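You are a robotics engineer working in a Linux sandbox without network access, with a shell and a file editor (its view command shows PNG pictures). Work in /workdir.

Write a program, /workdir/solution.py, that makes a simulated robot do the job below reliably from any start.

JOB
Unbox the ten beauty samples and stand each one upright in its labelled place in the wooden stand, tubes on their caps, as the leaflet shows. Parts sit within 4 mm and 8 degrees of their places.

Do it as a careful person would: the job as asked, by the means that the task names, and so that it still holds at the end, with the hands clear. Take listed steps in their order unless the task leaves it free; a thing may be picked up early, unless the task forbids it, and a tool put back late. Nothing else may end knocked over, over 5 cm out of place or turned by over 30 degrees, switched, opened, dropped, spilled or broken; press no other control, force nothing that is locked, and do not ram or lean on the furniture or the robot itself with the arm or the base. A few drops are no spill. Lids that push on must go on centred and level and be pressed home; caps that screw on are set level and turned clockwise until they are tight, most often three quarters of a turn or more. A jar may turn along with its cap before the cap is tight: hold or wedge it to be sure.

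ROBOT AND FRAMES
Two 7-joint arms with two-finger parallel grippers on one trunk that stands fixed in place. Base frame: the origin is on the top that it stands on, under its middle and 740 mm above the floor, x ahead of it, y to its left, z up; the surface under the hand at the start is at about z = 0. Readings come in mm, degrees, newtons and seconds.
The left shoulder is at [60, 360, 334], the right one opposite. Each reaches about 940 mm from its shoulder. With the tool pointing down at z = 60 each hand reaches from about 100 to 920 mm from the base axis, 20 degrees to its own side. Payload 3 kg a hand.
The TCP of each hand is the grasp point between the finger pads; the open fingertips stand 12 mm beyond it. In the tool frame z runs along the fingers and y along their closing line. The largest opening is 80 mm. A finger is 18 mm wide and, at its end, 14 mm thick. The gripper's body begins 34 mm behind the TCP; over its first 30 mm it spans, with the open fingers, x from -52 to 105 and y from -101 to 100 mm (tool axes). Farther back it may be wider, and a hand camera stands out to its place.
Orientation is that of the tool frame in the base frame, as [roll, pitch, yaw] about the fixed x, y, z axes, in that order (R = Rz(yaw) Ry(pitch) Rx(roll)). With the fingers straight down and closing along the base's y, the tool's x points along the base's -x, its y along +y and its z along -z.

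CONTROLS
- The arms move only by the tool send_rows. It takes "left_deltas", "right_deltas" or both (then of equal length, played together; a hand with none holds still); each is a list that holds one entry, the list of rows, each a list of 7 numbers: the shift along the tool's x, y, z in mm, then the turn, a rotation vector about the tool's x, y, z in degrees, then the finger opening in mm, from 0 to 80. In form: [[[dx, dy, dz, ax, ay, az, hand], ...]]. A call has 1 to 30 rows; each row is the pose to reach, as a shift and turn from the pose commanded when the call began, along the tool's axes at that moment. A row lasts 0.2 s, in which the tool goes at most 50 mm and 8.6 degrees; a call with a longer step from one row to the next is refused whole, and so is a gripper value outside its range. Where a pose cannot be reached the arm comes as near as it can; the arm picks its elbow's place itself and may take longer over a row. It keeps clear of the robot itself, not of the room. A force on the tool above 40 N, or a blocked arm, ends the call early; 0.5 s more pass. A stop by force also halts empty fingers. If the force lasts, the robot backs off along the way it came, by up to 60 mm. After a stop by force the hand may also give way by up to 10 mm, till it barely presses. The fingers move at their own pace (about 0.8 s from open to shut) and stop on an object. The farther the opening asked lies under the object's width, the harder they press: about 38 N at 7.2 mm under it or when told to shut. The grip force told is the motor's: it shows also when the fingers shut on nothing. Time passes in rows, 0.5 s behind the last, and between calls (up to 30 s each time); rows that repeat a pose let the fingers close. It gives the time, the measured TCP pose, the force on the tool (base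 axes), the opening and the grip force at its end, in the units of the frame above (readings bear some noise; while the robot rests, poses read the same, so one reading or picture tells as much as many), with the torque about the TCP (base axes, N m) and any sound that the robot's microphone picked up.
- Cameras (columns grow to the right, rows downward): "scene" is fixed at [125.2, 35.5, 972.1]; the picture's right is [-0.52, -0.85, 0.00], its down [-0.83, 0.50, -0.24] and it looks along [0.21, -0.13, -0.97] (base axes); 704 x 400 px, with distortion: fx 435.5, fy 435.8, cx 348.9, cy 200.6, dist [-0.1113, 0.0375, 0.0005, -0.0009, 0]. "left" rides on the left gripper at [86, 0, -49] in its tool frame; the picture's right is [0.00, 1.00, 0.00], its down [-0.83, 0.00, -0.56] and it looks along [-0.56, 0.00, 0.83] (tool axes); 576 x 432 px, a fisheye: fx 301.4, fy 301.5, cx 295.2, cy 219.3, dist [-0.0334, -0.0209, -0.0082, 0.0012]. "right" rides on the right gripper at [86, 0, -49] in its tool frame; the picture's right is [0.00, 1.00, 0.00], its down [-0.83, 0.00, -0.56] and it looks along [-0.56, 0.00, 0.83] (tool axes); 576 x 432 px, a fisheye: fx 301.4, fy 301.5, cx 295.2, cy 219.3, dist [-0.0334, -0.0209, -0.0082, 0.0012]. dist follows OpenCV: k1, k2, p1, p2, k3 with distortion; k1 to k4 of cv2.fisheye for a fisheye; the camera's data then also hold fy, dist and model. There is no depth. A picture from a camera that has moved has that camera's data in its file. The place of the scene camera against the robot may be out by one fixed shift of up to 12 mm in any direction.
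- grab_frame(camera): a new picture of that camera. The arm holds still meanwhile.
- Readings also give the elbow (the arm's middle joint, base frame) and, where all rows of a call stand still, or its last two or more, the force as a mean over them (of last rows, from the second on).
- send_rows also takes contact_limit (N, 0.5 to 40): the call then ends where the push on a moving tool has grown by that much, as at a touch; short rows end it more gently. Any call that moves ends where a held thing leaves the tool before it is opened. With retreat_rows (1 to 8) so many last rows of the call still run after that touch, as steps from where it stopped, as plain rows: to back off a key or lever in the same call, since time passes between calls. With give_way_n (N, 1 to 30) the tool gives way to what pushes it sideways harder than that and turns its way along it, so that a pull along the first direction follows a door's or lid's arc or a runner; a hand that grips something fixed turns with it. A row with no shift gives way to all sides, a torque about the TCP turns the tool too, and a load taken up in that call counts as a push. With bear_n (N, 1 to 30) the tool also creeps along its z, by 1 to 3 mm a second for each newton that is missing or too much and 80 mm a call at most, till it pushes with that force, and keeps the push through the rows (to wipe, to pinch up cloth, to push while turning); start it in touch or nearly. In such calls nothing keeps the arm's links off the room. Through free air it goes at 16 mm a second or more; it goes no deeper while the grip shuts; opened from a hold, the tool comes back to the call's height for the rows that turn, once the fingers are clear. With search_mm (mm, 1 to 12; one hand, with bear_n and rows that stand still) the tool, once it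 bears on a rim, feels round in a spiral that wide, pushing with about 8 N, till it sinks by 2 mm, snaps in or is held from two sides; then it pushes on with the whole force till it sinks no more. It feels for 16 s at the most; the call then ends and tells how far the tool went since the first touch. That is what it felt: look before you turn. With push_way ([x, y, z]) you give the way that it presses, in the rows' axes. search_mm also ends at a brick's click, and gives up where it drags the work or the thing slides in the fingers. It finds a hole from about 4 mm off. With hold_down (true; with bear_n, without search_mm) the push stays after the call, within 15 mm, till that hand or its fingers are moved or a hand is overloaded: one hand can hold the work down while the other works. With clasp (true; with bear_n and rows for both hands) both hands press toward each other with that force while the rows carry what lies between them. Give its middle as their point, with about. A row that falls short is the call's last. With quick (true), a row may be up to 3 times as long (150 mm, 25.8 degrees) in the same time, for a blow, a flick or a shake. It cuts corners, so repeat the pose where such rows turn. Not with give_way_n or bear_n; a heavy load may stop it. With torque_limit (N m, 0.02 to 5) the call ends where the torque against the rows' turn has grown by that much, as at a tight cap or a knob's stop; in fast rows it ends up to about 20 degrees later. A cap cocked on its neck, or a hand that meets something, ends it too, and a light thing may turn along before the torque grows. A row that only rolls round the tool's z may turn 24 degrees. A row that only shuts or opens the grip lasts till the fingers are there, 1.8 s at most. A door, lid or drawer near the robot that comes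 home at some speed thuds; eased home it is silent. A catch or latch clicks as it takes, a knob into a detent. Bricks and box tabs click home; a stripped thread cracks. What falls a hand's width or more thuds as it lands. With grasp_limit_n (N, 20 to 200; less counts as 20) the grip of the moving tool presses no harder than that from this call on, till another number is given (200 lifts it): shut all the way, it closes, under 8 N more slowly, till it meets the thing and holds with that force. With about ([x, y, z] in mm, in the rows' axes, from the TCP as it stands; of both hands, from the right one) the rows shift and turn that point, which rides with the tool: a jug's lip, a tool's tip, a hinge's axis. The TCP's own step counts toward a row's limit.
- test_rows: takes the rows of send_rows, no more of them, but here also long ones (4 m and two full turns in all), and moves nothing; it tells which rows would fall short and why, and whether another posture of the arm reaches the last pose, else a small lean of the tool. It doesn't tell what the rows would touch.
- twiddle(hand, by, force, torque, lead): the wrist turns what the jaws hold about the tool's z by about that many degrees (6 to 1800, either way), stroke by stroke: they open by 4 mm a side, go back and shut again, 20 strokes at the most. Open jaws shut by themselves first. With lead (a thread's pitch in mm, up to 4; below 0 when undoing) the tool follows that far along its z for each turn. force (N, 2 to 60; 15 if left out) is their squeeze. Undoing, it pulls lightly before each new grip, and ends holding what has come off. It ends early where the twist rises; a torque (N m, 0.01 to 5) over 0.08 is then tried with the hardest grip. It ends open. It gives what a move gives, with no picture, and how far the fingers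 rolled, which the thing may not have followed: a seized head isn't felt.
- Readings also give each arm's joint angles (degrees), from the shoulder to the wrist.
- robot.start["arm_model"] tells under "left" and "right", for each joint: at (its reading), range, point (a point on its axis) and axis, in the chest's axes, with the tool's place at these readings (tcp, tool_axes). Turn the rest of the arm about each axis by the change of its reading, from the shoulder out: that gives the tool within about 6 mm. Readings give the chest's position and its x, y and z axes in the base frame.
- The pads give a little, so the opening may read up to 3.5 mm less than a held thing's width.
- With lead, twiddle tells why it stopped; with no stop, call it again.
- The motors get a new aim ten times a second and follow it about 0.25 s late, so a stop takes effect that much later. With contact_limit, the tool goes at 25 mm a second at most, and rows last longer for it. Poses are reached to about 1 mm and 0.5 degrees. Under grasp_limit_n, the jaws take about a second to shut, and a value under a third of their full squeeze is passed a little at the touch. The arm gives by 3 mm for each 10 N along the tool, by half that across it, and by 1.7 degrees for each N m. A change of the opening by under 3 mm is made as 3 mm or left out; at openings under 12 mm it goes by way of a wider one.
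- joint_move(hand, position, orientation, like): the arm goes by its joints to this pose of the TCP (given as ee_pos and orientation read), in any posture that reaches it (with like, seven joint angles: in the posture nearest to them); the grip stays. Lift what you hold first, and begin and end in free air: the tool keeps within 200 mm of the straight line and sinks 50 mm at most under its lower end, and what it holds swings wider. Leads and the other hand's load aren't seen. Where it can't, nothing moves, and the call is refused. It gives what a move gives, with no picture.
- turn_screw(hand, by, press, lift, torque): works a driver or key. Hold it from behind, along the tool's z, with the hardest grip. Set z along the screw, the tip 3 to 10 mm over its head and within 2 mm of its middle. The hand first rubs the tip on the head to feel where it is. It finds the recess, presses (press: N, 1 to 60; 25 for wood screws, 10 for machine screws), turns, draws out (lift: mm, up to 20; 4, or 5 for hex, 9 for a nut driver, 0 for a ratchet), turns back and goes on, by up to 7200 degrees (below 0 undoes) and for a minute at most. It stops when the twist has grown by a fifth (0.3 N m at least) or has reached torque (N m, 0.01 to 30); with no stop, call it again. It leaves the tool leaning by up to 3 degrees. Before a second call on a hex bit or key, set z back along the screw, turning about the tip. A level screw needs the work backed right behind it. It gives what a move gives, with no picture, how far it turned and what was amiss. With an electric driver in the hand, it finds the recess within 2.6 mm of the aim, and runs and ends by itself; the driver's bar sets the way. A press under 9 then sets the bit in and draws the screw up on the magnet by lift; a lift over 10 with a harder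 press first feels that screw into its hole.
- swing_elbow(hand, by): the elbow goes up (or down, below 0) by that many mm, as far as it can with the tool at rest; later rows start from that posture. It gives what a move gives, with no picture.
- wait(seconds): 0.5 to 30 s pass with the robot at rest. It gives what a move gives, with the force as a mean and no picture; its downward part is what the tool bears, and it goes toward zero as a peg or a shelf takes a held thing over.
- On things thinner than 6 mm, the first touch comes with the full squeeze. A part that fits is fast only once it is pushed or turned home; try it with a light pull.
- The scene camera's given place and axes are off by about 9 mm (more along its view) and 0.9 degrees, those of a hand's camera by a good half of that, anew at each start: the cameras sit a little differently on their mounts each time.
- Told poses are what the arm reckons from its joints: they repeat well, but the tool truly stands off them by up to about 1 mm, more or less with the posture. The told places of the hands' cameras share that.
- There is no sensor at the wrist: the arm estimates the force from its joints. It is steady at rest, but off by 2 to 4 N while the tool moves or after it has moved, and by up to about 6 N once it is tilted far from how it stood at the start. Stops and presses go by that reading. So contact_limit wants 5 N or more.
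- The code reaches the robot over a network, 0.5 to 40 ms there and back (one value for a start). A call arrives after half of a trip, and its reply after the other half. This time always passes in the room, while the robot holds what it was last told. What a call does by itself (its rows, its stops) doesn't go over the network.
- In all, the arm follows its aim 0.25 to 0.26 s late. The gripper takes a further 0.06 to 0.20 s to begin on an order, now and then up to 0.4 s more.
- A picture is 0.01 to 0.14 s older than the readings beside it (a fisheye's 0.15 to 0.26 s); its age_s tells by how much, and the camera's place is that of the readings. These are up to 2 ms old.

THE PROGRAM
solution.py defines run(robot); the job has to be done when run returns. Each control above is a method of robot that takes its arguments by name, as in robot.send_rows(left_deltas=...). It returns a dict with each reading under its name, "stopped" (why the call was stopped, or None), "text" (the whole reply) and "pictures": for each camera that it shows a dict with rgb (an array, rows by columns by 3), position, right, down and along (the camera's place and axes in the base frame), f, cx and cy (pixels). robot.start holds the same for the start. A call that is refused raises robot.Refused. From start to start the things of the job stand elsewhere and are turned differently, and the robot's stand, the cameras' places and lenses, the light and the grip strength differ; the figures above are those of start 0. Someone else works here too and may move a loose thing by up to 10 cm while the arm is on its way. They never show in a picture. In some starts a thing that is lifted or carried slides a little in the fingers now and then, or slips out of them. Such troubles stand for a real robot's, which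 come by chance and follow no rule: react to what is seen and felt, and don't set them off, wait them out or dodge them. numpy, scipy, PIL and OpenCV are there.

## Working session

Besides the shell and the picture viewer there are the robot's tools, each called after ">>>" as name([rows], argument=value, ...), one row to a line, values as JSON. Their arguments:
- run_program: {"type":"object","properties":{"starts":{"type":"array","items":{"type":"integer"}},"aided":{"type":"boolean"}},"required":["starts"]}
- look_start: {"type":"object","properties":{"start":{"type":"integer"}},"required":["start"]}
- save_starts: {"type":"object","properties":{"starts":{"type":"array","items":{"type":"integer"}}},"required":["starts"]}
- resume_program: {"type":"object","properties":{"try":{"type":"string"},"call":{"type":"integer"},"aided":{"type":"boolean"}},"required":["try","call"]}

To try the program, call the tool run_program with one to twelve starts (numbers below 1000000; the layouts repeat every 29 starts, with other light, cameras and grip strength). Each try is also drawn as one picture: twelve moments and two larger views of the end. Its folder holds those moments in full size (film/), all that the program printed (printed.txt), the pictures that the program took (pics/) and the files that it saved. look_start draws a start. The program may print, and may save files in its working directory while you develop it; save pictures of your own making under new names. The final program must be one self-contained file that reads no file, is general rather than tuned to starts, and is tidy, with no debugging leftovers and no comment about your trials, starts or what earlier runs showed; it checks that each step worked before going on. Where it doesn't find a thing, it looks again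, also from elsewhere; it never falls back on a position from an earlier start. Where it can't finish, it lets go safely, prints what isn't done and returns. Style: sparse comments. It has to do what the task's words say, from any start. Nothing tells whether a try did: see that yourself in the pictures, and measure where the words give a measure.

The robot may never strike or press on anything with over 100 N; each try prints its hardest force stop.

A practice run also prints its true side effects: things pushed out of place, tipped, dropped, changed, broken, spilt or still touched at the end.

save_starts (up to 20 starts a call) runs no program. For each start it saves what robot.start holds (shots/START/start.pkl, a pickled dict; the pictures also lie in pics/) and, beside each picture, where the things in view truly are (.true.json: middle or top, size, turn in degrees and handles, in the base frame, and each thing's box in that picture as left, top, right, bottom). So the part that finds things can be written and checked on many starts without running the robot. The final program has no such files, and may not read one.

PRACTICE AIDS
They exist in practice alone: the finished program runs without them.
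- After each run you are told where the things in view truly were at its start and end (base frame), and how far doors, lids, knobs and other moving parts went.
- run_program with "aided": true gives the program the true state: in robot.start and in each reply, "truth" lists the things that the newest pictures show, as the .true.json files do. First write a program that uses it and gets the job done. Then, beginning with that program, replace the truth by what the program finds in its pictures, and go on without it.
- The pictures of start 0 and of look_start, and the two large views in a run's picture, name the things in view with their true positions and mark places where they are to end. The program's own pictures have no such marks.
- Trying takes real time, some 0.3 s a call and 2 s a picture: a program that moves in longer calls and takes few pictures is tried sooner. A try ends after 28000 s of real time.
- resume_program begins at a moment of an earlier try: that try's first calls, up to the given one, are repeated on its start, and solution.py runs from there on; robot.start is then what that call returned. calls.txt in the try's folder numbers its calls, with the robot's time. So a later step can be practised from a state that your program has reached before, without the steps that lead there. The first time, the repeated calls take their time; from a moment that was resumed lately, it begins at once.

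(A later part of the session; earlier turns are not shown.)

View /workdir/v/a.png

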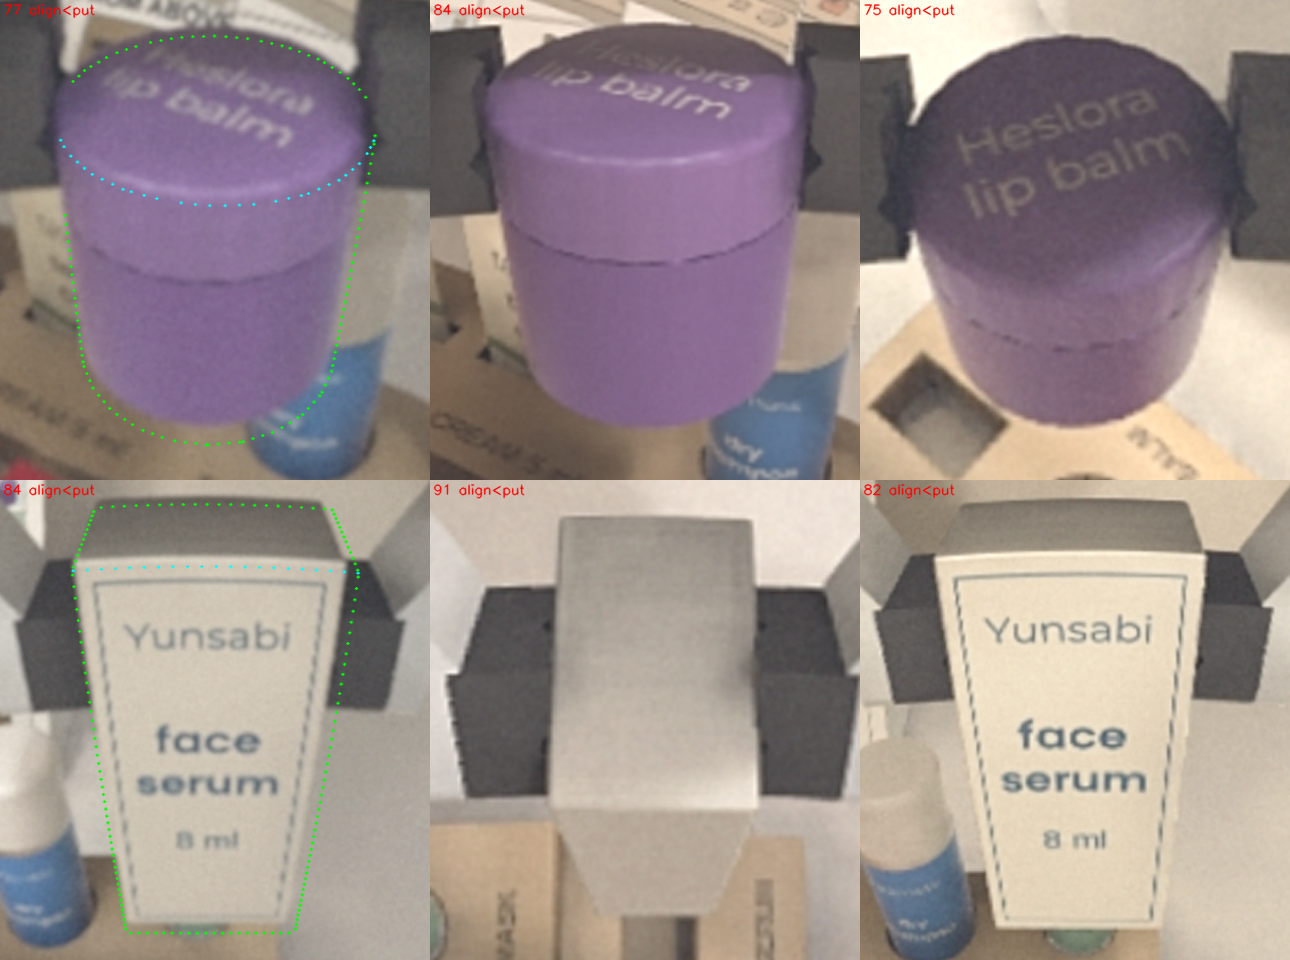

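```bash
cd /workdir; ls; ls src dev; wc -l src/*.py; cat src/a_geometry.py src/b_things.py src/c_arm.py
```

```text
dev
final.py
pics
runs
shots
solution.py
src
src_015
src_ctx3
src_ctx4
start0
truth.txt
v
dev:
aided_eyes.py
ba0.py
build.sh
build_aided.sh
cam.py
cases.py
colours.py
dbg.py
dbg2.py
dbg3.py
e1.py
e2.py
e3.py
e4.py
e5.py
ed.py
fits.sh
kin.py
land.py
lay.py
lib0.py
lib1.py
mock.py
mock2.py
mock3.py
ov_links.py
py
servo.py
shape.py
sheet.py
spy.py
t1.py
t10.py
t11.py
t12.py
t13.py
t14.py
t2.py
t3.py
t4.py
t5.py
t6.py
t7.py
t8.py
t9.py
tr.sh
vz.py

src:
a_geometry.py
b_things.py
c_arm.py
d_vision.py
e_plan.py
f_moves.py
g_watch.py
h_job.py
  199 src/a_geometry.py
  125 src/b_things.py
  197 src/c_arm.py
  273 src/d_vision.py
  383 src/e_plan.py
   63 src/f_moves.py
  326 src/g_watch.py
  185 src/h_job.py
 1751 total
"""Stands the ten beauty samples from the box in the wooden stand, in the leaflet's order.

Lengths are in mm, angles in degrees, poses are 4 x 4 matrices in the base frame.
"""
import heapq
import itertools
from collections import Counter, namedtuple
from contextlib import contextmanager, suppress
from functools import cache, cached_property

import cv2
import numpy as np
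from scipy.spatial import ConvexHull
from scipy.spatial.transform import Rotation

X, Y, Z = 0, 1, 2
UP = np.array([0.0, 0.0, 1.0])


class Setback(Exception):
    """A step did not work out."""


class Surprise(Exception):
    """A thing is not where it was thought to be."""


# ---------------------------------------------------------------- geometry

def rot(axis, degrees):
    angle = np.radians(np.asarray(degrees, float))
    i, j = (axis + 1) % 3, (axis + 2) % 3
    matrix = np.zeros(angle.shape + (3, 3))
    matrix[..., axis, axis] = 1
    matrix[..., i, i] = matrix[..., j, j] = np.cos(angle)
    matrix[..., j, i] = np.sin(angle)
    matrix[..., i, j] = -np.sin(angle)
    return matrix


def pose(place=(0, 0, 0), turn=np.eye(3)):
    place, turn = np.asarray(place, float), np.asarray(turn, float)
    frame = np.zeros(np.broadcast_shapes(place.shape[:-1], turn.shape[:-2]) + (4, 4))
    frame[..., :3, :3], frame[..., :3, 3], frame[..., 3, 3] = turn, place, 1
    return frame


def spun(axis, degrees):
    return pose(turn=rot(axis, degrees))


def inverse(frame):
    return np.linalg.inv(frame)


def carry(frame, points):
    return np.asarray(points, float) @ np.swapaxes(frame[..., :3, :3], -1, -2) + frame[..., None, :3, 3]


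def times(matrices, vectors):
    return np.einsum('...ij,...j->...i', matrices, np.asarray(vectors, float))


def raised(frame, height):
    return pose(height * UP) @ frame


def from_step(step):
    """The pose that a shift and a rotation vector stand for."""
    step = np.asarray(step, float)
    return pose(step[..., :3], Rotation.from_rotvec(step[..., 3:], degrees=True).as_matrix())


def step_between(start, end):
    change = inverse(start) @ end
    return np.r_[change[:3, 3], Rotation.from_matrix(change[:3, :3]).as_rotvec(degrees=True)]


def size(vectors):
    return np.linalg.norm(vectors, axis=-1)


def unit(vectors):
    return vectors / (size(vectors)[..., None] + 1e-12)


def tilt_of(frame):
    return np.degrees(np.arccos(np.clip(frame[2, 2], -1, 1)))


def grid(*axes):
    return np.stack(np.meshgrid(*axes, indexing='ij'), -1).reshape(-1, len(axes)).astype(float)


BEVELS = unit(np.delete(grid(*[(-1, 0, 1)] * 3), 13, 0))


class Hull:
    """A convex solid."""

    def __init__(self, corners, colour=None):
        self.corners, self.colour = np.asarray(corners, float), colour
        hull = ConvexHull(self.corners)
        self.faces, self.face_normals = self.corners[hull.simplices], hull.equations[:, :3]
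        self.normals = np.unique(np.vstack([self.face_normals, BEVELS]).round(4), axis=0)
        self.extent = (self.corners @ self.normals.T).max(0)
        low, high = self.corners.min(0), self.corners.max(0)
        self.middle, self.half = (low + high) / 2, (high - low) / 2
        face, side = np.nonzero(hull.neighbors > np.arange(len(hull.neighbors))[:, None])
        flanks = self.face_normals[np.c_[face, hull.neighbors[face, side]]]
        bent = size(flanks[:, 0] - flanks[:, 1]) > 1e-3
        self.edges = self.faces[face[:, None], (side[:, None] + (1, 2)) % 3][bent]
        self.flanks = flanks[bent]

    def distance(self, points):
        return (points @ self.normals.T - self.extent).max(-1)

    def hides(self, eye, points):
        """Whether the lines of sight from the eye to the points pass through the solid."""
        room = self.extent - 0.2 - self.normals @ eye
        rate = (points - eye) @ self.normals.T + 1e-9
        enter = np.where(rate < 0, room / rate, 0).max(-1)
        return np.maximum(enter, 0) < np.minimum(np.where(rate > 0, room / rate, 1).min(-1), 1)

    def seen_edges(self, eye):
        """(edges, whether each is part of the contour) of the contour and the creases that face the eye."""
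        facing = times(self.flanks, eye - self.edges[:, 0]) > 0
        contour = facing[:, 0] != facing[:, 1]
        seen = contour | (facing[:, 0] & (size(self.flanks[:, 0] - self.flanks[:, 1]) > 1))
        return self.edges[seen], contour[seen]

    @cache
    def skin(self, spacing):
        """Points spread over the surface, and the normals there."""
        points, normals = [self.corners], [unit(self.corners - self.middle)]
        for face, normal in zip(self.faces, self.face_normals):
            shares = np.linspace(0, 1, int(2 * size(face - np.roll(face, 1, 0)).max() / spacing) + 2)
            shares = grid(shares, shares)
            points.append(face[0] + shares[shares.sum(1) < 1.001] @ (face[1:] - face[0]))
            normals.append(np.tile(normal, (len(points[-1]), 1)))
        points, normals = np.vstack(points), np.vstack(normals)
        kept = np.unique(np.round(points / spacing), axis=0, return_index=True)[1]
        return points[kept], normals[kept]


def block(x, y, z, colour=None):
    return Hull(grid(x, y, z), colour)


def circle(sides):
    angles = np.arange(sides) * 2 * np.pi / sides
    return np.c_[np.cos(angles), np.sin(angles)] / np.cos(np.pi / sides) ** 0.67


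SQUARE = np.array([(1, 1), (-1, 1), (-1, -1), (1, -1)])
ROUNDED_SQUARE = np.vstack([SQUARE * corner for corner in ((1, 0.72), (0.915, 0.915), (0.72, 1))])


def lofted(colour, shape, *sections):
    """A solid through sections (z, half depth, half width) of the shape."""
    return Hull(np.vstack([np.c_[shape * half, np.full(len(shape), z)] for z, *half in sections]), colour)


def barrel(colour, low, high, diameter, upper_diameter=None):
    foot, top = diameter / 2, (upper_diameter or diameter) / 2
    return lofted(colour, circle(24), (low, foot, foot), (high, top, top))


def placed(frame, hulls):
    return [(frame, hull) for hull in hulls]


def hidden(eye, points, solids):
    found, sights = np.zeros(len(points), bool), unit(points - eye)
    for frame, hull in solids:
        turn, place = frame[:3, :3], frame[:3, 3]
        toward = turn @ hull.middle + place - eye
        near = np.flatnonzero(~found & (size(np.cross(sights, toward)) < size(hull.half)))
        if len(near):
            found[near] = hull.hides((eye - place) @ turn, (points[near] - place) @ turn)
    return found


def clearance(points, radii, solids, enough=40.0):
    """The least gap between balls and placed solids, counted up to enough."""
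    gap = enough
    if solids:
        radii = np.broadcast_to(radii, len(points))
        low, high = points.min(0) - radii.max(), points.max(0) + radii.max()
        for frame, hull in solids:
            turn, place = frame[:3, :3], frame[:3, 3]
            middle, half = turn @ hull.middle + place, abs(turn) @ hull.half + max(gap, 0)
            if (middle + half > low).all() and (middle - half < high).all():
                near = np.flatnonzero(abs(points[:, Z] - middle[Z]) - radii < half[Z])
                for axis in (X, Y):
                    near = near[abs(points[near, axis] - middle[axis]) - radii[near] < half[axis]]
                if len(near):
                    gap = min(gap, (hull.distance((points[near] - place) @ turn) - radii[near]).min())
    return gap


# ---------------------------------------------------------------- the things
# A thing's frame is at the middle of its foot, with z up and its label facing -x.

Hole = namedtuple('Hole', 'x y top depth width round')
HOLE_DEPTH = 20
FOAM_TOP, POCKET_FLOOR = 24, 4
SACHET_LEAN = pose((1.3, 0, 0), rot(Y, 2.5))
ANY_WAY, BOTH_WAYS, BY_FACES = range(0, 360, 5), (0, 90, 180, 270), (90, 270)


class Thing:
    """symmetry: the turn about z that leaves its shape alone; marks: (colour, edges, directions away from it)."""

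    def __init__(self, name, hulls, symmetry=360, marks=()):
        self.name, self.hulls, self.symmetry, self.marks = name, hulls, symmetry, marks
        self.pose = self.last_pose = None
        self.corners = np.vstack([hull.corners for hull in hulls])
        self.girth = 2 * np.ptp(self.corners, axis=0).sum()
        self.length = self.corners[:, Z].max()
        self.rests = [pose()]

    def solids(self):
        return [] if self.pose is None else placed(self.pose, self.hulls)

    def middle(self, at):
        return carry(at, [self.length / 2 * UP])[..., 0, :]

    def forget(self):
        if self.pose is not None:
            self.pose, self.last_pose = None, self.pose


class Sample(Thing):
    """packed: its pose in the box; ways, heights: where the fingers can hold it from above."""

    def __init__(self, name, hulls, hole, packed, symmetry, ways, heights):
        super().__init__(name, hulls, symmetry)
        self.hole, self.packed, self.ways, self.heights = hole, packed, ways, heights
        self.skin = np.vstack([hull.skin(4)[0] for hull in hulls])
        self.thin = self.corners[:, X].max() < 5
        self.seat = pose((hole.x, hole.y, hole.top - HOLE_DEPTH)) @ (SACHET_LEAN if self.thin else pose())
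        turns = [pose(), spun(Y, max(90, tilt_of(packed)))]
        if symmetry == 180 and not self.thin:
            turns.append(spun(Y, 90) @ spun(Z, 90))
        if symmetry == 10 or len(hulls) == 1:
            turns.append(spun(Y, 180))
        self.foot_hold = 11 if len(hulls) > 1 else 26
        self.reversible = len({hull.colour for hull in hulls}) == 1
        self.rests = [raised(turn, -carry(turn, self.corners)[:, Z].min()) for turn in turns]
        self.done = self.tried = False
        self.failures = Counter()

    def twins(self, at):
        """The poses in which it fills the same space."""
        ends = [at, at @ pose(self.length * UP, rot(X, 180))][:1 + self.reversible]
        return [end @ spun(Z, turn) for end in ends for turn in range(0, 360, self.symmetry)]


def sachet(width, thickness, length):
    pillow = [(0.05, 0.15), (0.2, 0.68), (0.35, 0.95), (0.5, 1), (0.65, 0.95), (0.8, 0.68), (0.95, 0.15)]
    return [block((-0.4, 0.4), (-width / 2, width / 2), (0, length), 'cream'),
            lofted('cream', circle(12), *[(z * length, t * thickness / 2, width / 2 - 4) for z, t in pillow])]


def tube(colour, diameter, cap, width, length):
    radius = diameter / 2
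    belly = np.array([(cap, radius, radius), (length, 0.5, width / 2)]).T @ (0.68, 0.32) + (0, 0.2, 0.45)
    return [barrel('white', 0.5, cap, diameter),
            lofted(colour, circle(24), (cap, radius, radius), belly, (length, 0.5, width / 2))]


def make_samples():
    def pocket(x, y):
        return pose((x, y, POCKET_FLOOR))

    def lying(x, y, z, tilt):
        return pose((x, y, z), rot(Y, tilt))

    return [
        Sample('large sachet', sachet(75, 8, 100), Hole(45, 98.5, 46, 9.6, 80, False),
               pocket(90, 85), 180, BY_FACES, (88, 92, 96)),
        Sample('small sachet', sachet(60, 6, 80), Hole(45, 12, 46, 8.6, 65, False),
               pocket(90, -95), 180, BY_FACES, (70, 74, 78)),
        Sample('shampoo can', [barrel('blue', 1, 76, 35.2), barrel('white', 76, 106, 34.6)],
               Hole(46.4, -58.4, 46, 38, 38, True), pocket(88, -8), 10, ANY_WAY, (92, 98)),
        Sample('mask tube', tube('mint', 27.2, 21.5, 41.2, 95), Hole(46.5, -118.7, 46, 30, 30, True),
               lying(-108, 90, 40.5, 99), 180, BOTH_WAYS, (76, 82, 88)),
        Sample('hand cream', tube('pink', 22.2, 20, 33.3, 85), Hole(-30, 123.5, 28, 25, 25, True),
               lying(-104, -88, 38.5, 99), 180, BOTH_WAYS, (68, 74, 80)),
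        Sample('nail polish', [lofted('orange', ROUNDED_SQUARE, (0, 14, 14), (34, 14, 14), (36, 13, 13)),
                               barrel('black', 36, 68, 15.2, 13.8)],
               Hole(-30, 71.1, 28, 31, 31, False), pocket(28, -100), 90, ANY_WAY, (58, 62, 66)),
        Sample('scent vial', [barrel('yellow', 0, 44, 17.2), barrel('gold', 44, 64, 16)],
               Hole(-30, 24, 28, 20, 20, True), pocket(30, 100), 10, ANY_WAY, (56, 60, 64)),
        Sample('lipstick', [block((-10, 10), (-10, 10), (0, 28), 'gold'), block((-10, 10), (-10, 10), (28, 70), 'red')],
               Hole(-30, -18.1, 28, 23, 23, False), pocket(28, -35), 90, BOTH_WAYS, (60, 64, 68, 71)),
        Sample('lip balm', [barrel('purple', 0.3, 38, 34.2)], Hole(-30, -67.4, 28, 37, 37, True),
               pocket(28, 35), 10, ANY_WAY, (36, 39, 42)),
        Sample('serum carton', [block((-10, 10), (-16, 16), (0, 75), 'white')], Hole(-30, -122.6, 28, 23, 35, False),
               lying(-100.5, 0, 34, 90), 180, BOTH_WAYS, (62, 67, 72)),
    ]


def rim(hole):
    shape = circle(32) if hole.round else SQUARE
    corners = np.c_[shape * (hole.depth / 2, hole.width / 2) + (hole.x, hole.y), np.full(len(shape), hole.top)]
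    edges = np.stack([corners, np.roll(corners, -1, 0)], 1)
    return 'wood', edges, unit(np.cross(UP, edges[:, 1] - edges[:, 0]))


STAND = [block((-75, 0), (-150, 150), (0, 28), 'wood'), block((0, 75), (-150, 150), (0, 46), 'wood')]
BOX_HALF, BOX_TOP = (128, 145), 34
BOX = ([block((-125, 125), (-142, 142), (0, FOAM_TOP), 'dark')]
       + [block((x - 1.5, x + 1.5), (-145, 145), (0, BOX_TOP), 'rose') for x in (-126.5, 126.5)]
       + [block((-128, 128), (y - 1.5, y + 1.5), (0, BOX_TOP), 'rose') for y in (-143.5, 143.5)])
LEAFLET = [block((0, 150), (-450, 450), (0, 300))]
LEAFLET_LEAN = 27
WALL = [block((0, 300), (-1500, 1500), (0, 1500))]
ROOM = placed(pose(), [block((-300, 1500), (-1500, 1500), (-100, 0)),
                       block((-150, 55), (-50, 65), (0, 200)), block((-300, 10), (-30, 45), (200, 700))])
TOPMOST = 135
UNEXPLORED = placed(pose(), [block((100, 800), (-900, 900), (0, TOPMOST))])
FAR_SIDE = placed(pose(), [block((480, 800), (-900, 900), (0, 270)), block((670, 970), (-1500, 1500), (0, 1500))])


# ---------------------------------------------------------------- the arms

DOWN = np.diag([-1.0, 1.0, -1.0])
FINGERTIP = 12
CAMERA_PLACE, CAMERA_DIP = np.array([86.0, 0.0, -49.0]), 55.8
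FINGER = np.array([(x, y, z) for x in (-9, 9) for y, z in ((0, 12), (14, 12), (27, -24), (27, -34), (0, -8), (8, -34))])
FINGERS = {side: Hull(FINGER * (1, side, 1)) for side in (-1, 1)}
PALM = [lofted(None, SQUARE, (-34, 21, 102), (-60, 24, 102), (-100, 31, 102)),
        block((-52, -25), (-17, 17), (-78, -37)),
        block((76, 113), (-17, 17), (-78, -38)),
        block((25, 90), (-8, 8), (-105, -65)),
        block((-28, 28), (-98, 98), (-140, -100)),
        lofted(None, circle(12), (-100, 47, 47), (-190, 47, 47))]
FINGER_SKIN = FINGERS[1].skin(4)[0]
PALM_SKIN = np.vstack([hull.skin(spacing)[0] for hull, spacing in zip(PALM, (9, 8, 9, 14, 22, 22))])
LINK_RADII = np.r_[80, 76, 76, 70, 62, np.full(17, 58)]
FOREARM = np.array([(0, 0, -330), (0, 0, -265), (0, 30, -205), (0, 60, -140), (0, 68, -70), (0, 70, 0), (0, 0, 0)])


def hand_solids(tool, opening):
    return placed(tool, PALM) + [(tool @ pose((0, side * opening / 2, 0)), FINGERS[side]) for side in FINGERS]


def hand_balls(tool, opening):
    finger = FINGER_SKIN + (0, opening / 2, 0)
    points = np.vstack([finger, finger * (1, -1, 1), PALM_SKIN])
    return carry(tool, points), np.r_[np.zeros(2 * len(finger)), np.full(len(PALM_SKIN), 2.0)]


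def gaps_to_links(points, links):
    return (size(points[:, None] - links) - LINK_RADII[:len(links)]).min(1)


class Arm:
    UPPER, FORE, WRIST = np.array([82.5, 0, 316]), np.array([-82.5, 0, 384]), np.array([-88.0, 0, 207])

    def __init__(self, robot, name):
        self.robot, self.name = robot, name
        model = robot.start['arm_model'][name]
        self.limits = np.array(model['range'])
        self.shoulder = np.array(model['point'][0]) + robot.start['chest position']
        self.side = 1 if name == 'left' else -1
        self.signs = np.where(np.arange(7) % 2, 1, -self.side)
        self.read(robot.start)
        self.aim, self.asked = self.tool, min(80.0, self.opening)
        self.held = self.hold = self.grey = None
        camera = robot.start['pictures'][name]
        axes = Rotation.from_matrix(np.transpose([camera[key] for key in ('right', 'down', 'along')])).as_matrix()
        self.mount = pose(CAMERA_PLACE, self.tool[:3, :3].T @ axes)

    def read(self, reply):
        def value(key):
            return np.array(reply[f'{self.name}_{key}'], float)

        self.tool = pose(value('ee_pos'), Rotation.from_euler('xyz', value('orientation'), degrees=True).as_matrix())
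        self.joints, self.force = value('joint angles'), value('force')
        self.opening, self.squeeze = float(value('opening')), float(value('grip_force'))

    def chain(self, joints):
        turns = list(itertools.accumulate(
            (rot(Y if i % 2 else Z, angle) for i, angle in enumerate(joints * self.signs)), np.matmul))
        elbow = self.shoulder + turns[2] @ self.UPPER
        wrist = elbow + turns[3] @ self.FORE
        return turns, elbow, wrist, pose(wrist + turns[5] @ self.WRIST, turns[6])

    def tool_at(self, joints):
        return self.chain(joints)[3]

    def links(self, joints):
        """Middles of balls that cover the links; the first 12 are the column and the upper arm."""
        turns, elbow, wrist, tool = self.chain(joints)
        return np.vstack([self.shoulder * (1, 1, 0) + (15, 0, 10),
                          np.linspace(self.shoulder * (1, 1, 0.25), self.shoulder, 5),
                          self.shoulder + np.outer((-70, 70), turns[1][:, Y]),
                          self.shoulder + np.outer((75, 145, 215), turns[2][:, Z]),
                          elbow - turns[2] @ (45, 0, 55),
                          elbow + np.outer((-55, 55), turns[3][:, Y]),
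                          carry(pose(wrist, turns[4]), FOREARM * (1, -self.side, 1)),
                          carry(tool, [(0, 0, -215)])])

    def margin(self, joints):
        return np.minimum(joints - self.limits[:, 0], self.limits[:, 1] - joints)

    def postures(self, tool):
        """Joint angles that reach the pose, for a range of angles of the last joint."""
        last = np.arange(self.limits[6, 0] + 4, self.limits[6, 1] - 3, 2.5) * self.signs[6]
        hand = tool[:3, :3] @ rot(Z, -last)
        span = tool[:3, 3] - times(hand, self.WRIST) - self.shoulder
        upper, fore = size(self.UPPER), size(self.FORE)
        straight = np.arcsin(self.UPPER[X] / upper) - np.arcsin(self.FORE[X] / fore)
        found = []
        with np.errstate(invalid='ignore', divide='ignore'):
            bend = np.degrees(straight + np.arccos((size(span) ** 2 - upper ** 2 - fore ** 2) / (2 * upper * fore)))
            in_fore = times(rot(Y, -bend), self.UPPER) + self.FORE
            in_hand = times(np.swapaxes(hand, 1, 2), span)
            for flip in (1, -1):
                nod = (flip * np.arccos(in_fore[:, Z] / np.hypot(in_hand[:, X], in_hand[:, Z]))
                       - np.arctan2(in_hand[:, X], in_hand[:, Z]))
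                nod = (np.degrees(nod) + 107) % 360 - 107
                across = times(rot(Y, nod), in_hand) / in_fore[:, :1]
                roll = np.degrees(np.arctan2(-across[:, Y], across[:, X]))
                arm = hand @ rot(Y, -nod) @ rot(Z, -roll) @ rot(Y, -bend)
                for back in (1, -1):
                    first = np.degrees([np.arctan2(back * arm[:, 1, 2], back * arm[:, 0, 2]),
                                        back * np.arccos(np.clip(arm[:, 2, 2], -1, 1)),
                                        np.arctan2(back * arm[:, 2, 1], -back * arm[:, 2, 0])])
                    found.append(np.c_[first.T, bend, roll, nod, last] * self.signs)
        found = np.vstack(found)
        return found[(self.margin(found).min(-1) > 4) & (abs(found[:, 4]) < 125)]

    def strain(self, joints):
        """How awkward postures are: near a joint's end, stretched out, or with the elbow to the side."""
        tight = np.maximum(0, 1 - self.margin(joints) / (25, 20, 25, 15, 25, 20, 14))
        stretched = np.maximum(0, 1 - (joints[..., 3] - 27) / 35)
        twisted = (joints[..., [0, 2, 4]] / (130, 70, 90)) ** 2
        leant_back = np.maximum(0, -joints[..., 1] - 50) / 15
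        return 10 * (tight ** 2).sum(-1) + 10 * stretched ** 2 + twisted.sum(-1) + leant_back ** 2

    def follow(self, tools):
        """(strain, postures) for passing smoothly through the poses, or None."""
        costs = trails = None
        for tool in tools:
            found = self.postures(tool)
            if not len(found):
                return None
            strain = self.strain(found) / len(tools)
            kept = np.argsort(strain)[:60]
            found, strain = found[kept], strain[kept]
            if trails is None:
                costs, trails = strain, found[:, None]
            else:
                total = costs + (size(found[:, None] - trails[:, -1]) / 45) ** 4
                costs = total.min(1) + strain
                trails = np.concatenate([trails[total.argmin(1)], found[:, None]], 1)
        return costs.min(), trails[costs.argmin()]

    def balls(self, joints, opening, load=None):
        """Balls that cover the hand and its load, given as (sample, hold)."""
        tool = self.tool_at(joints)
        points, radii = hand_balls(tool, opening)
        if load:
            sample, hold = load
            points = np.vstack([points, carry(tool @ inverse(hold), sample.skin[::3])])
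            radii = np.r_[radii, np.full(len(points) - len(radii), 2.0)]
        return points, radii

    def load(self):
        return (self.held, self.hold) if self.held else None

    def solids(self):
        return hand_solids(self.tool, self.opening)

    def rows(self, goals, openings=None, **limits):
        """Moves through the poses, one row each; tells whether the last one was reached."""
        openings = openings or [self.asked] * len(goals)
        rows = [[*map(float, step_between(self.aim, goal)), float(opening)] for goal, opening in zip(goals, openings)]
        reply = self.robot.send_rows(**{f'{self.name}_deltas': [rows]}, **limits)
        self.read(reply)
        self.asked = openings[-1]
        miss = step_between(goals[-1], self.tool)
        reached = not reply['stopped'] and size(miss[:3]) < 4 and size(miss[3:]) < 3
        self.aim = goals[-1] if reached else self.tool
        return reached

    def line(self, start, goal, pace):
        step = step_between(start, goal)
        count = int(np.clip(np.ceil(max(size(step[:3]) / pace, size(step[3:]) / 6)), 1, 24))
        return list(start @ from_step(np.outer(np.arange(1, count + 1) / count, step)))

    def glide(self, goal, pace=30, opening=None, **limits):
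        goals = self.line(self.aim, goal, pace) + [goal]
        return self.rows(goals, None if opening is None else [opening] * len(goals), **limits)

    def trimmed(self, goal):
        """The goal, with half of what the motors now leave over taken out."""
        return pose((self.aim[:3, 3] - self.tool[:3, 3]) / 2) @ goal

    def set_fingers(self, opening):
        self.rows([self.aim], [opening])

    def swing(self, joints, splits=3):
        """Goes to the posture by the joints, in shorter pieces where that is refused; tells whether it got there."""
        goal = self.tool_at(joints)
        angles = Rotation.from_matrix(goal[:3, :3]).as_euler('xyz', degrees=True)
        try:
            reply = self.robot.joint_move(hand=self.name, position=goal[:3, 3].tolist(), orientation=angles.tolist(),
                                          like=joints.tolist())
        except self.robot.Refused:
            if abs(joints - self.joints).max() < 15:
                return self.glide(goal)
            return splits > 0 and self.swing((self.joints + joints) / 2, splits - 1) and self.swing(joints, splits - 1)
        self.read(reply)
        reached = not reply['stopped'] and size(self.tool[:3, 3] - goal[:3, 3]) < 6
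        self.aim = goal if reached else self.tool
        return reached
```

```bash
cd /workdir; cat src/d_vision.py
```

```text
# ---------------------------------------------------------------- fitting shapes to pictures

Outline = namedtuple('Outline', 'points along outward contour colours')
Patch = namedtuple('Patch', 'points colours')
Match = namedtuple('Match', 'steps edges colour spill seen pose', defaults=(None,))
DIRECTIONS = 8

# A tint is (log red/green, log blue/green); light is the log of the brightness against the table's.
Colour = namedtuple('Colour', 'pale full tolerance darkest brightest')
COLOURS = {
    'cream': Colour((0.02, -0.06), (0.05, -0.13), 0.045, -1.1, 0.3),
    'blue': Colour((-0.13, 0.19), (-0.45, 0.42), 0.08, -2, 0.3),
    'pink': Colour((0.2, 0.02), (0.3, 0.12), 0.08, -1.2, 0.5),
    'rose': Colour((0.14, 0.06), (0.3, 0.07), 0.07, -1.3, 0.5),
    'orange': Colour((0.28, -0.06), (0.62, -0.3), 0.11, -1.5, 0.4),
    'red': Colour((0.38, 0.08), (1.0, 0.2), 0.12, -2, 0.2),
    'gold': Colour((0.07, -0.11), (0.22, -0.4), 0.09, -1.5, 0.8),
    'yellow': Colour((0.05, -0.17), (0.11, -0.46), 0.06, -1.3, 0.5),
    'mint': Colour((-0.14, -0.07), (-0.28, -0.09), 0.055, -1.2, 0.5),
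    'purple': Colour((0.09, 0.24), (0.19, 0.46), 0.07, -1.6, 0.3),
    'wood': Colour((0.08, -0.1), (0.13, -0.18), 0.05, -1.1, 0.2),
    'white': Colour((0, 0), (0, 0.02), 0.07, -0.9, 2),
    'bright': Colour((0, 0), (0, 0.02), 0.08, 0.35, 2),
    'dark': Colour((-0.02, 0.08), (-0.04, 0.12), 0.06, -2, -0.5),
    'black': Colour((0, 0.04), (0, 0.1), 0.09, -3, -0.6),
}


def spread_along(edges, spacing):
    """Points at even spacing on a set of edges, and the edge that each lies on."""
    ends = np.cumsum(size(edges[:, 1] - edges[:, 0]))
    at = np.arange(spacing / 2, ends[-1], spacing)
    index = np.searchsorted(ends, at)
    return edges[index, 1] - unit(edges[index, 1] - edges[index, 0]) * (ends[index] - at)[:, None], index


def outline_of(thing, eye, spacing):
    """The thing's edges as seen from the eye, all in its own frame; outward leads away from the named colour."""
    parts = []
    for hull in thing.hulls:
        edges, contour = hull.seen_edges(eye)
        points, index = spread_along(edges, spacing)
        along = unit(edges[index, 1] - edges[index, 0])
        outward = unit(np.cross(along, points - eye))
        outward *= np.sign((outward * (points - hull.middle)).sum(1))[:, None]
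        parts.append((points, along, outward, contour[index], np.full(len(points), hull.colour)))
    for colour, edges, outward in thing.marks:
        points, index = spread_along(edges, spacing / 2)
        parts.append((points, unit(edges[index, 1] - edges[index, 0]), outward[index],
                      np.ones(len(points), bool), np.full(len(points), colour)))
    return Outline(*map(np.concatenate, zip(*parts)))


def mean(values):
    return values.sum(-1) / max(values.shape[-1], 1)


def chosen(record, kept):
    return type(record)(*(field[kept] for field in record))


def tint_and_light(image):
    logs = np.log(image + 6)
    return logs[..., ::2] - logs[..., 1:2], logs.mean(-1)


def grey_of(image):
    """The tint and light of the bright grey parts of a picture of the table."""
    tint, light = tint_and_light(image[20:300:3, 60:-60:3])
    bright = tint[light > np.percentile(light, 60)]
    warmth = bright[:, 0] - bright[:, 1]
    return np.median(bright[warmth <= np.percentile(warmth, 40)], 0), np.percentile(light, 80)


class View:
    """A picture of a hand's camera, with the things that stood in front of others when it was taken."""

    def __init__(self, arm, picture, blockers):
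        self.arm, self.tool, self.opening, self.blockers = arm, arm.tool, arm.opening, blockers
        self.focal, self.centre = np.array([picture['f'], picture['fy']]), np.array([picture['cx'], picture['cy']])
        self.warp = np.r_[picture['dist'][::-1], 1]
        self.image = cv2.GaussianBlur(picture['rgb'].astype(np.float32), (0, 0), 0.7)
        self.last_pixel = np.array(self.image.shape[1::-1]) - 1
        arm.grey = arm.grey or grey_of(self.image)
        self.tint, self.light = (found - grey for found, grey in zip(tint_and_light(self.image), arm.grey))
        self.shares = {}

    @property
    def camera(self):
        return self.tool @ self.arm.mount

    def project(self, points):
        """Pixels of points in the camera's frame."""
        aside = np.hypot(points[..., X], points[..., Y]) + 1e-6
        angle = np.minimum(np.arctan2(aside, points[..., Z]), 1.3)
        return points[..., :2] * (angle * np.polyval(self.warp, angle ** 2) / aside)[..., None] * self.focal + self.centre

    def shows(self, pixels, border=5):
        return ((pixels > border) & (pixels < self.last_pixel - border)).all(-1) & (size(pixels - self.centre) < 288 - border)

    def index(self, pixels):
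        whole = np.clip(pixels + 0.5, 0, self.last_pixel).astype(int)
        return whole[..., 1], whole[..., 0]

    def sample(self, image, pixels):
        return cv2.remap(image, pixels.astype(np.float32), None, cv2.INTER_CUBIC)

    @cached_property
    def mixed(self):
        """Brightness and two colour differences, weighted so that shadows count for less than colours."""
        return self.image @ np.float32([[0.33, 0.9, 0.45], [0.33, -0.9, 0.45], [0.33, 0, -0.9]])

    @cached_property
    def grain(self):
        return np.median(size(self.mixed - cv2.GaussianBlur(self.mixed, (0, 0), 1.5))[60:300, 100:-100])

    def firmness(self, slope, brightness):
        """0 to 1: how far a slope stands out from the grain and from soft shading."""
        return slope ** 2 / (slope ** 2 + (0.9 * self.grain + 0.012 * brightness) ** 2 + 0.1)

    @cached_property
    def edge_distances(self):
        """For each direction, the distance of every pixel from the nearest edge across that direction."""
        smooth = cv2.GaussianBlur(self.mixed, (0, 0), 0.8)
        slopes = np.stack([cv2.Sobel(smooth, -1, *order, scale=1 / 8) for order in ((1, 0), (0, 1))], -1)
        slope = np.take_along_axis(slopes, size(slopes).argmax(2)[..., None, None], 2)[:, :, 0]
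        scaled = (slope * 40 / (0.5 * self.grain + 0.012 * smooth[..., :1] + 0.25)).clip(-9000, 9000).astype(np.int16)
        edges = cv2.Canny(scaled[..., 0].copy(), scaled[..., 1].copy(), 35, 70, L2gradient=True) > 0
        direction = np.arctan2(slope[..., 1], slope[..., 0]) / np.pi * DIRECTIONS
        return np.array([cv2.distanceTransform(np.uint8(~edges | (abs((direction - k + 4) % DIRECTIONS - 4) > 1)), cv2.DIST_L2, 3)
                         for k in range(DIRECTIONS)])

    def likeness(self, colours, pixels):
        """0 to 1: how well the pixels (last axis: one for each of the colours) show them."""
        found = np.zeros(pixels.shape[:-1], np.float32)
        for colour in set(colours):
            found[..., colours == colour] = self.share(colour)[self.index(pixels[..., colours == colour, :])]
        return found

    def share(self, name):
        if name not in self.shares:
            colour = COLOURS[name]
            way = np.subtract(colour.full, colour.pale, dtype=np.float32)
            tint = self.tint - np.float32(colour.pale)
            off = size(tint - (tint @ way / (way @ way)).clip(0, 1)[..., None] * way) / colour.tolerance
            beyond = (self.light - self.light.clip(colour.darkest, colour.brightest)) / 0.2
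            self.shares[name] = np.exp(-off ** 2 - beyond ** 2).astype(np.float16)
        return self.shares[name]


class Sighting:
    """A thing in a view; frame(steps) gives its pose in the camera's frame for the unknown steps."""

    def __init__(self, view, thing, frame, blockers):
        self.view, self.thing, self.frame, self.blockers = view, thing, frame, blockers

    def pixels(self, points, steps):
        return self.view.project(carry(self.frame(steps), points))

    def visible(self, points, steps):
        frame = self.frame(steps)
        kept = self.view.shows(self.pixels(points, steps)) & ~hidden(inverse(frame)[:3, 3], points, placed(pose(), self.thing.hulls))
        camera = self.view.camera
        kept[kept] = ~hidden(camera[:3, 3], carry(camera @ frame, points[kept]), self.blockers)
        return kept

    def outline(self, steps, count):
        """About that many points of the visible outline, and the picture's directions across it."""
        eye = inverse(self.frame(steps))[:3, 3]
        outline = outline_of(self.thing, eye, max(self.thing.girth / count, size(eye) / 200))
        outline = chosen(outline, self.visible(outline.points, steps))
        here, along, outward = (self.pixels(outline.points + 0.1 * shift, steps) for shift in (0, outline.along, outline.outward))
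        across = unit((along - here)[:, ::-1] * (1, -1))
        return outline, across * np.sign((across * (outward - here)).sum(1))[:, None]

    def patches(self, steps, count):
        """Points well inside the thing's parts, and points just outside them, with the parts' colours."""
        eye = inverse(self.frame(steps))[:3, 3]
        inner = []
        for hull in self.thing.hulls:
            points, normals = hull.skin(self.thing.girth / 70)
            kept = (normals * unit(eye - points)).sum(1) > 0.15
            inner.append((points[kept], np.full(kept.sum(), hull.colour)))
        inner = Patch(*map(np.concatenate, zip(*inner)))
        inner = chosen(inner, self.visible(inner.points, steps))
        outline = self.outline(steps, count)[0]
        outer = Patch(outline.points + outline.outward * self.thing.girth / 90, outline.colours)
        clear = ~hidden(eye, eye + 2 * (outer.points - eye), placed(pose(), self.thing.hulls))
        return chosen(inner, slice(None, None, len(inner.points) // count + 1)), chosen(outer, clear & outline.contour)

    def rough_scores(self, steps, trials, slack):
        """How well the picture bears out each of the trials near steps, and the weight of that."""
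        outline, across = self.outline(steps, 70)
        inner, outer = self.patches(steps, 50)
        if len(across) < 6 or len(inner.points) < 3:
            return 0, 0
        frames = self.frame(trials)
        edge, inside, outside = (self.view.project(carry(frames, part.points)) for part in (outline, inner, outer))
        direction = np.round(np.arctan2(across[:, 1], across[:, 0]) / np.pi * DIRECTIONS).astype(int) % DIRECTIONS
        near = np.exp(-(self.view.edge_distances[(direction, *self.view.index(edge))] / slack) ** 2)
        colour = (self.view.likeness(inner.colours, inside) * self.view.shows(inside)).mean(1)
        spill = mean(self.view.likeness(outer.colours, outside))
        return np.average(near, 1, 0.4 + 0.6 * outline.contour) + colour * (1 - 0.7 * spill), len(across)

    def edges_across(self, steps, reach):
        """For points of the outline: pixels moved per unknown, and the offsets and weights of the edges nearby."""
        outline, across = self.outline(steps, 240)
        if len(across) < 4:
            return np.zeros((0, len(steps))), np.zeros((0, 3)), np.zeros((0, 3)), outline
        here = self.pixels(outline.points, steps)
        moved = self.pixels(outline.points, steps + 0.01 * np.eye(len(steps)))
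        rates = ((moved - here) * across).sum(-1).T / 0.01
        offsets = np.arange(-reach - 3, reach + 3.1, 0.5)
        line = here[:, None] + offsets[:, None] * across[:, None]
        beside = across[:, None, ::-1] * (1, -1)
        profile = sum(self.view.sample(self.view.mixed, line + shift * beside) for shift in (-1.5, 0, 1.5)) / 3
        slope = size(profile[:, 6:-4] - profile[:, 4:-6])
        before, peak, after = slope[:, :-2], slope[:, 1:-1], slope[:, 2:]
        offsets = offsets[6:-6] + 0.25 * ((after - before) / (2 * peak - before - after + 1e-6)).clip(-1, 1)
        weights = (peak >= before) * (peak > after) * self.view.firmness(peak, profile[:, 6:-6, 0])
        weights *= (peak / (peak.max(1, keepdims=True) + 1e-6)) ** 0.3
        # Print makes thin lines; a true edge parts two areas, with the thing's colour on the inner side.
        weights *= (size(profile[:, 12:] - profile[:, :-12]) / (2 * peak + 1e-6)).clip(0.25, 1)
        weights *= 0.4 + 0.6 * self.view.likeness(outline.colours, line[:, 1:-11].swapaxes(0, 1)).T
        best = np.argsort(-weights, 1)[:, :3]
        return rates, np.take_along_axis(offsets, best, 1), np.take_along_axis(weights, best, 1), outline


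class Fit:
    """Finds the steps that bring the sightings onto their pictures; spread is how far off each may be."""

    def __init__(self, sightings, spread):
        self.sightings, self.spread = sightings, np.asarray(spread, float) + 1e-3
        self.random = np.random.default_rng(0)

    def rough(self, start, scatter=None, rounds=4, count=300):
        """(score, steps) by ever narrower random trials."""
        steps, shape = np.array(start, float), np.diag(self.spread if scatter is None else scatter)
        for slack in np.geomspace(6, 2, rounds):
            trials = steps + np.r_[np.zeros((1, len(steps))), self.random.normal(size=(count, len(steps)))] @ shape
            scores, weights = zip(*(sighting.rough_scores(steps, trials, slack) for sighting in self.sightings))
            if not sum(weights):
                return 0, steps
            scores = sum(score * weight for score, weight in zip(scores, weights)) / sum(weights)
            scores = scores - 0.02 * np.log1p(size(trials / self.spread) ** 2)
            order = np.argsort(-scores)[:count // 20]
            steps = trials[order[0]]
            shape = np.linalg.cholesky(np.cov(trials[order].T) + 0.1 * shape.T @ shape + 1e-9 * np.eye(len(steps))).T
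        return scores[order[0]], steps

    def fine(self, steps, reaches=(4, 3, 2.5)):
        """Settles the outlines on the edges nearby."""
        for reach in reaches:
            found = [sighting.edges_across(steps, reach) for sighting in self.sightings]
            rates, offsets, weights = (np.concatenate(parts) for parts in list(zip(*found))[:3])
            contour = np.concatenate([part[3].contour[:len(part[0])] for part in found])
            change = np.zeros(len(steps))
            for slack in np.geomspace(reach / 1.7, reach / 4, 8):
                misses = offsets - (rates @ change)[:, None]
                pulls = weights * np.exp(-0.5 * (misses / slack) ** 2)
                shares = pulls / (pulls.sum(1, keepdims=True) + 0.15) * (0.5 + 0.5 * contour)[:, None] * 0.25 / slack ** 2
                prior = 1 / self.spread ** 2
                information = rates.T * shares.sum(1) @ rates + np.diag(prior)
                change += np.linalg.solve(information, rates.T @ (shares * misses).sum(1) - prior * (steps + change))
            steps = steps + change
        self.covariance = np.linalg.inv(information)
        near = (weights * np.exp(-0.5 * misses ** 2)).max(1, initial=0)[contour]
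        likeness = [[sighting.view.likeness(patch.colours, sighting.pixels(patch.points, steps))
                     for patch in sighting.patches(steps, 80)] for sighting in self.sightings]
        colour, spill = (mean(np.concatenate(part)) for part in zip(*likeness))
        return Match(steps, mean(np.minimum(near * 2, 1)), colour, spill, len(near))
```

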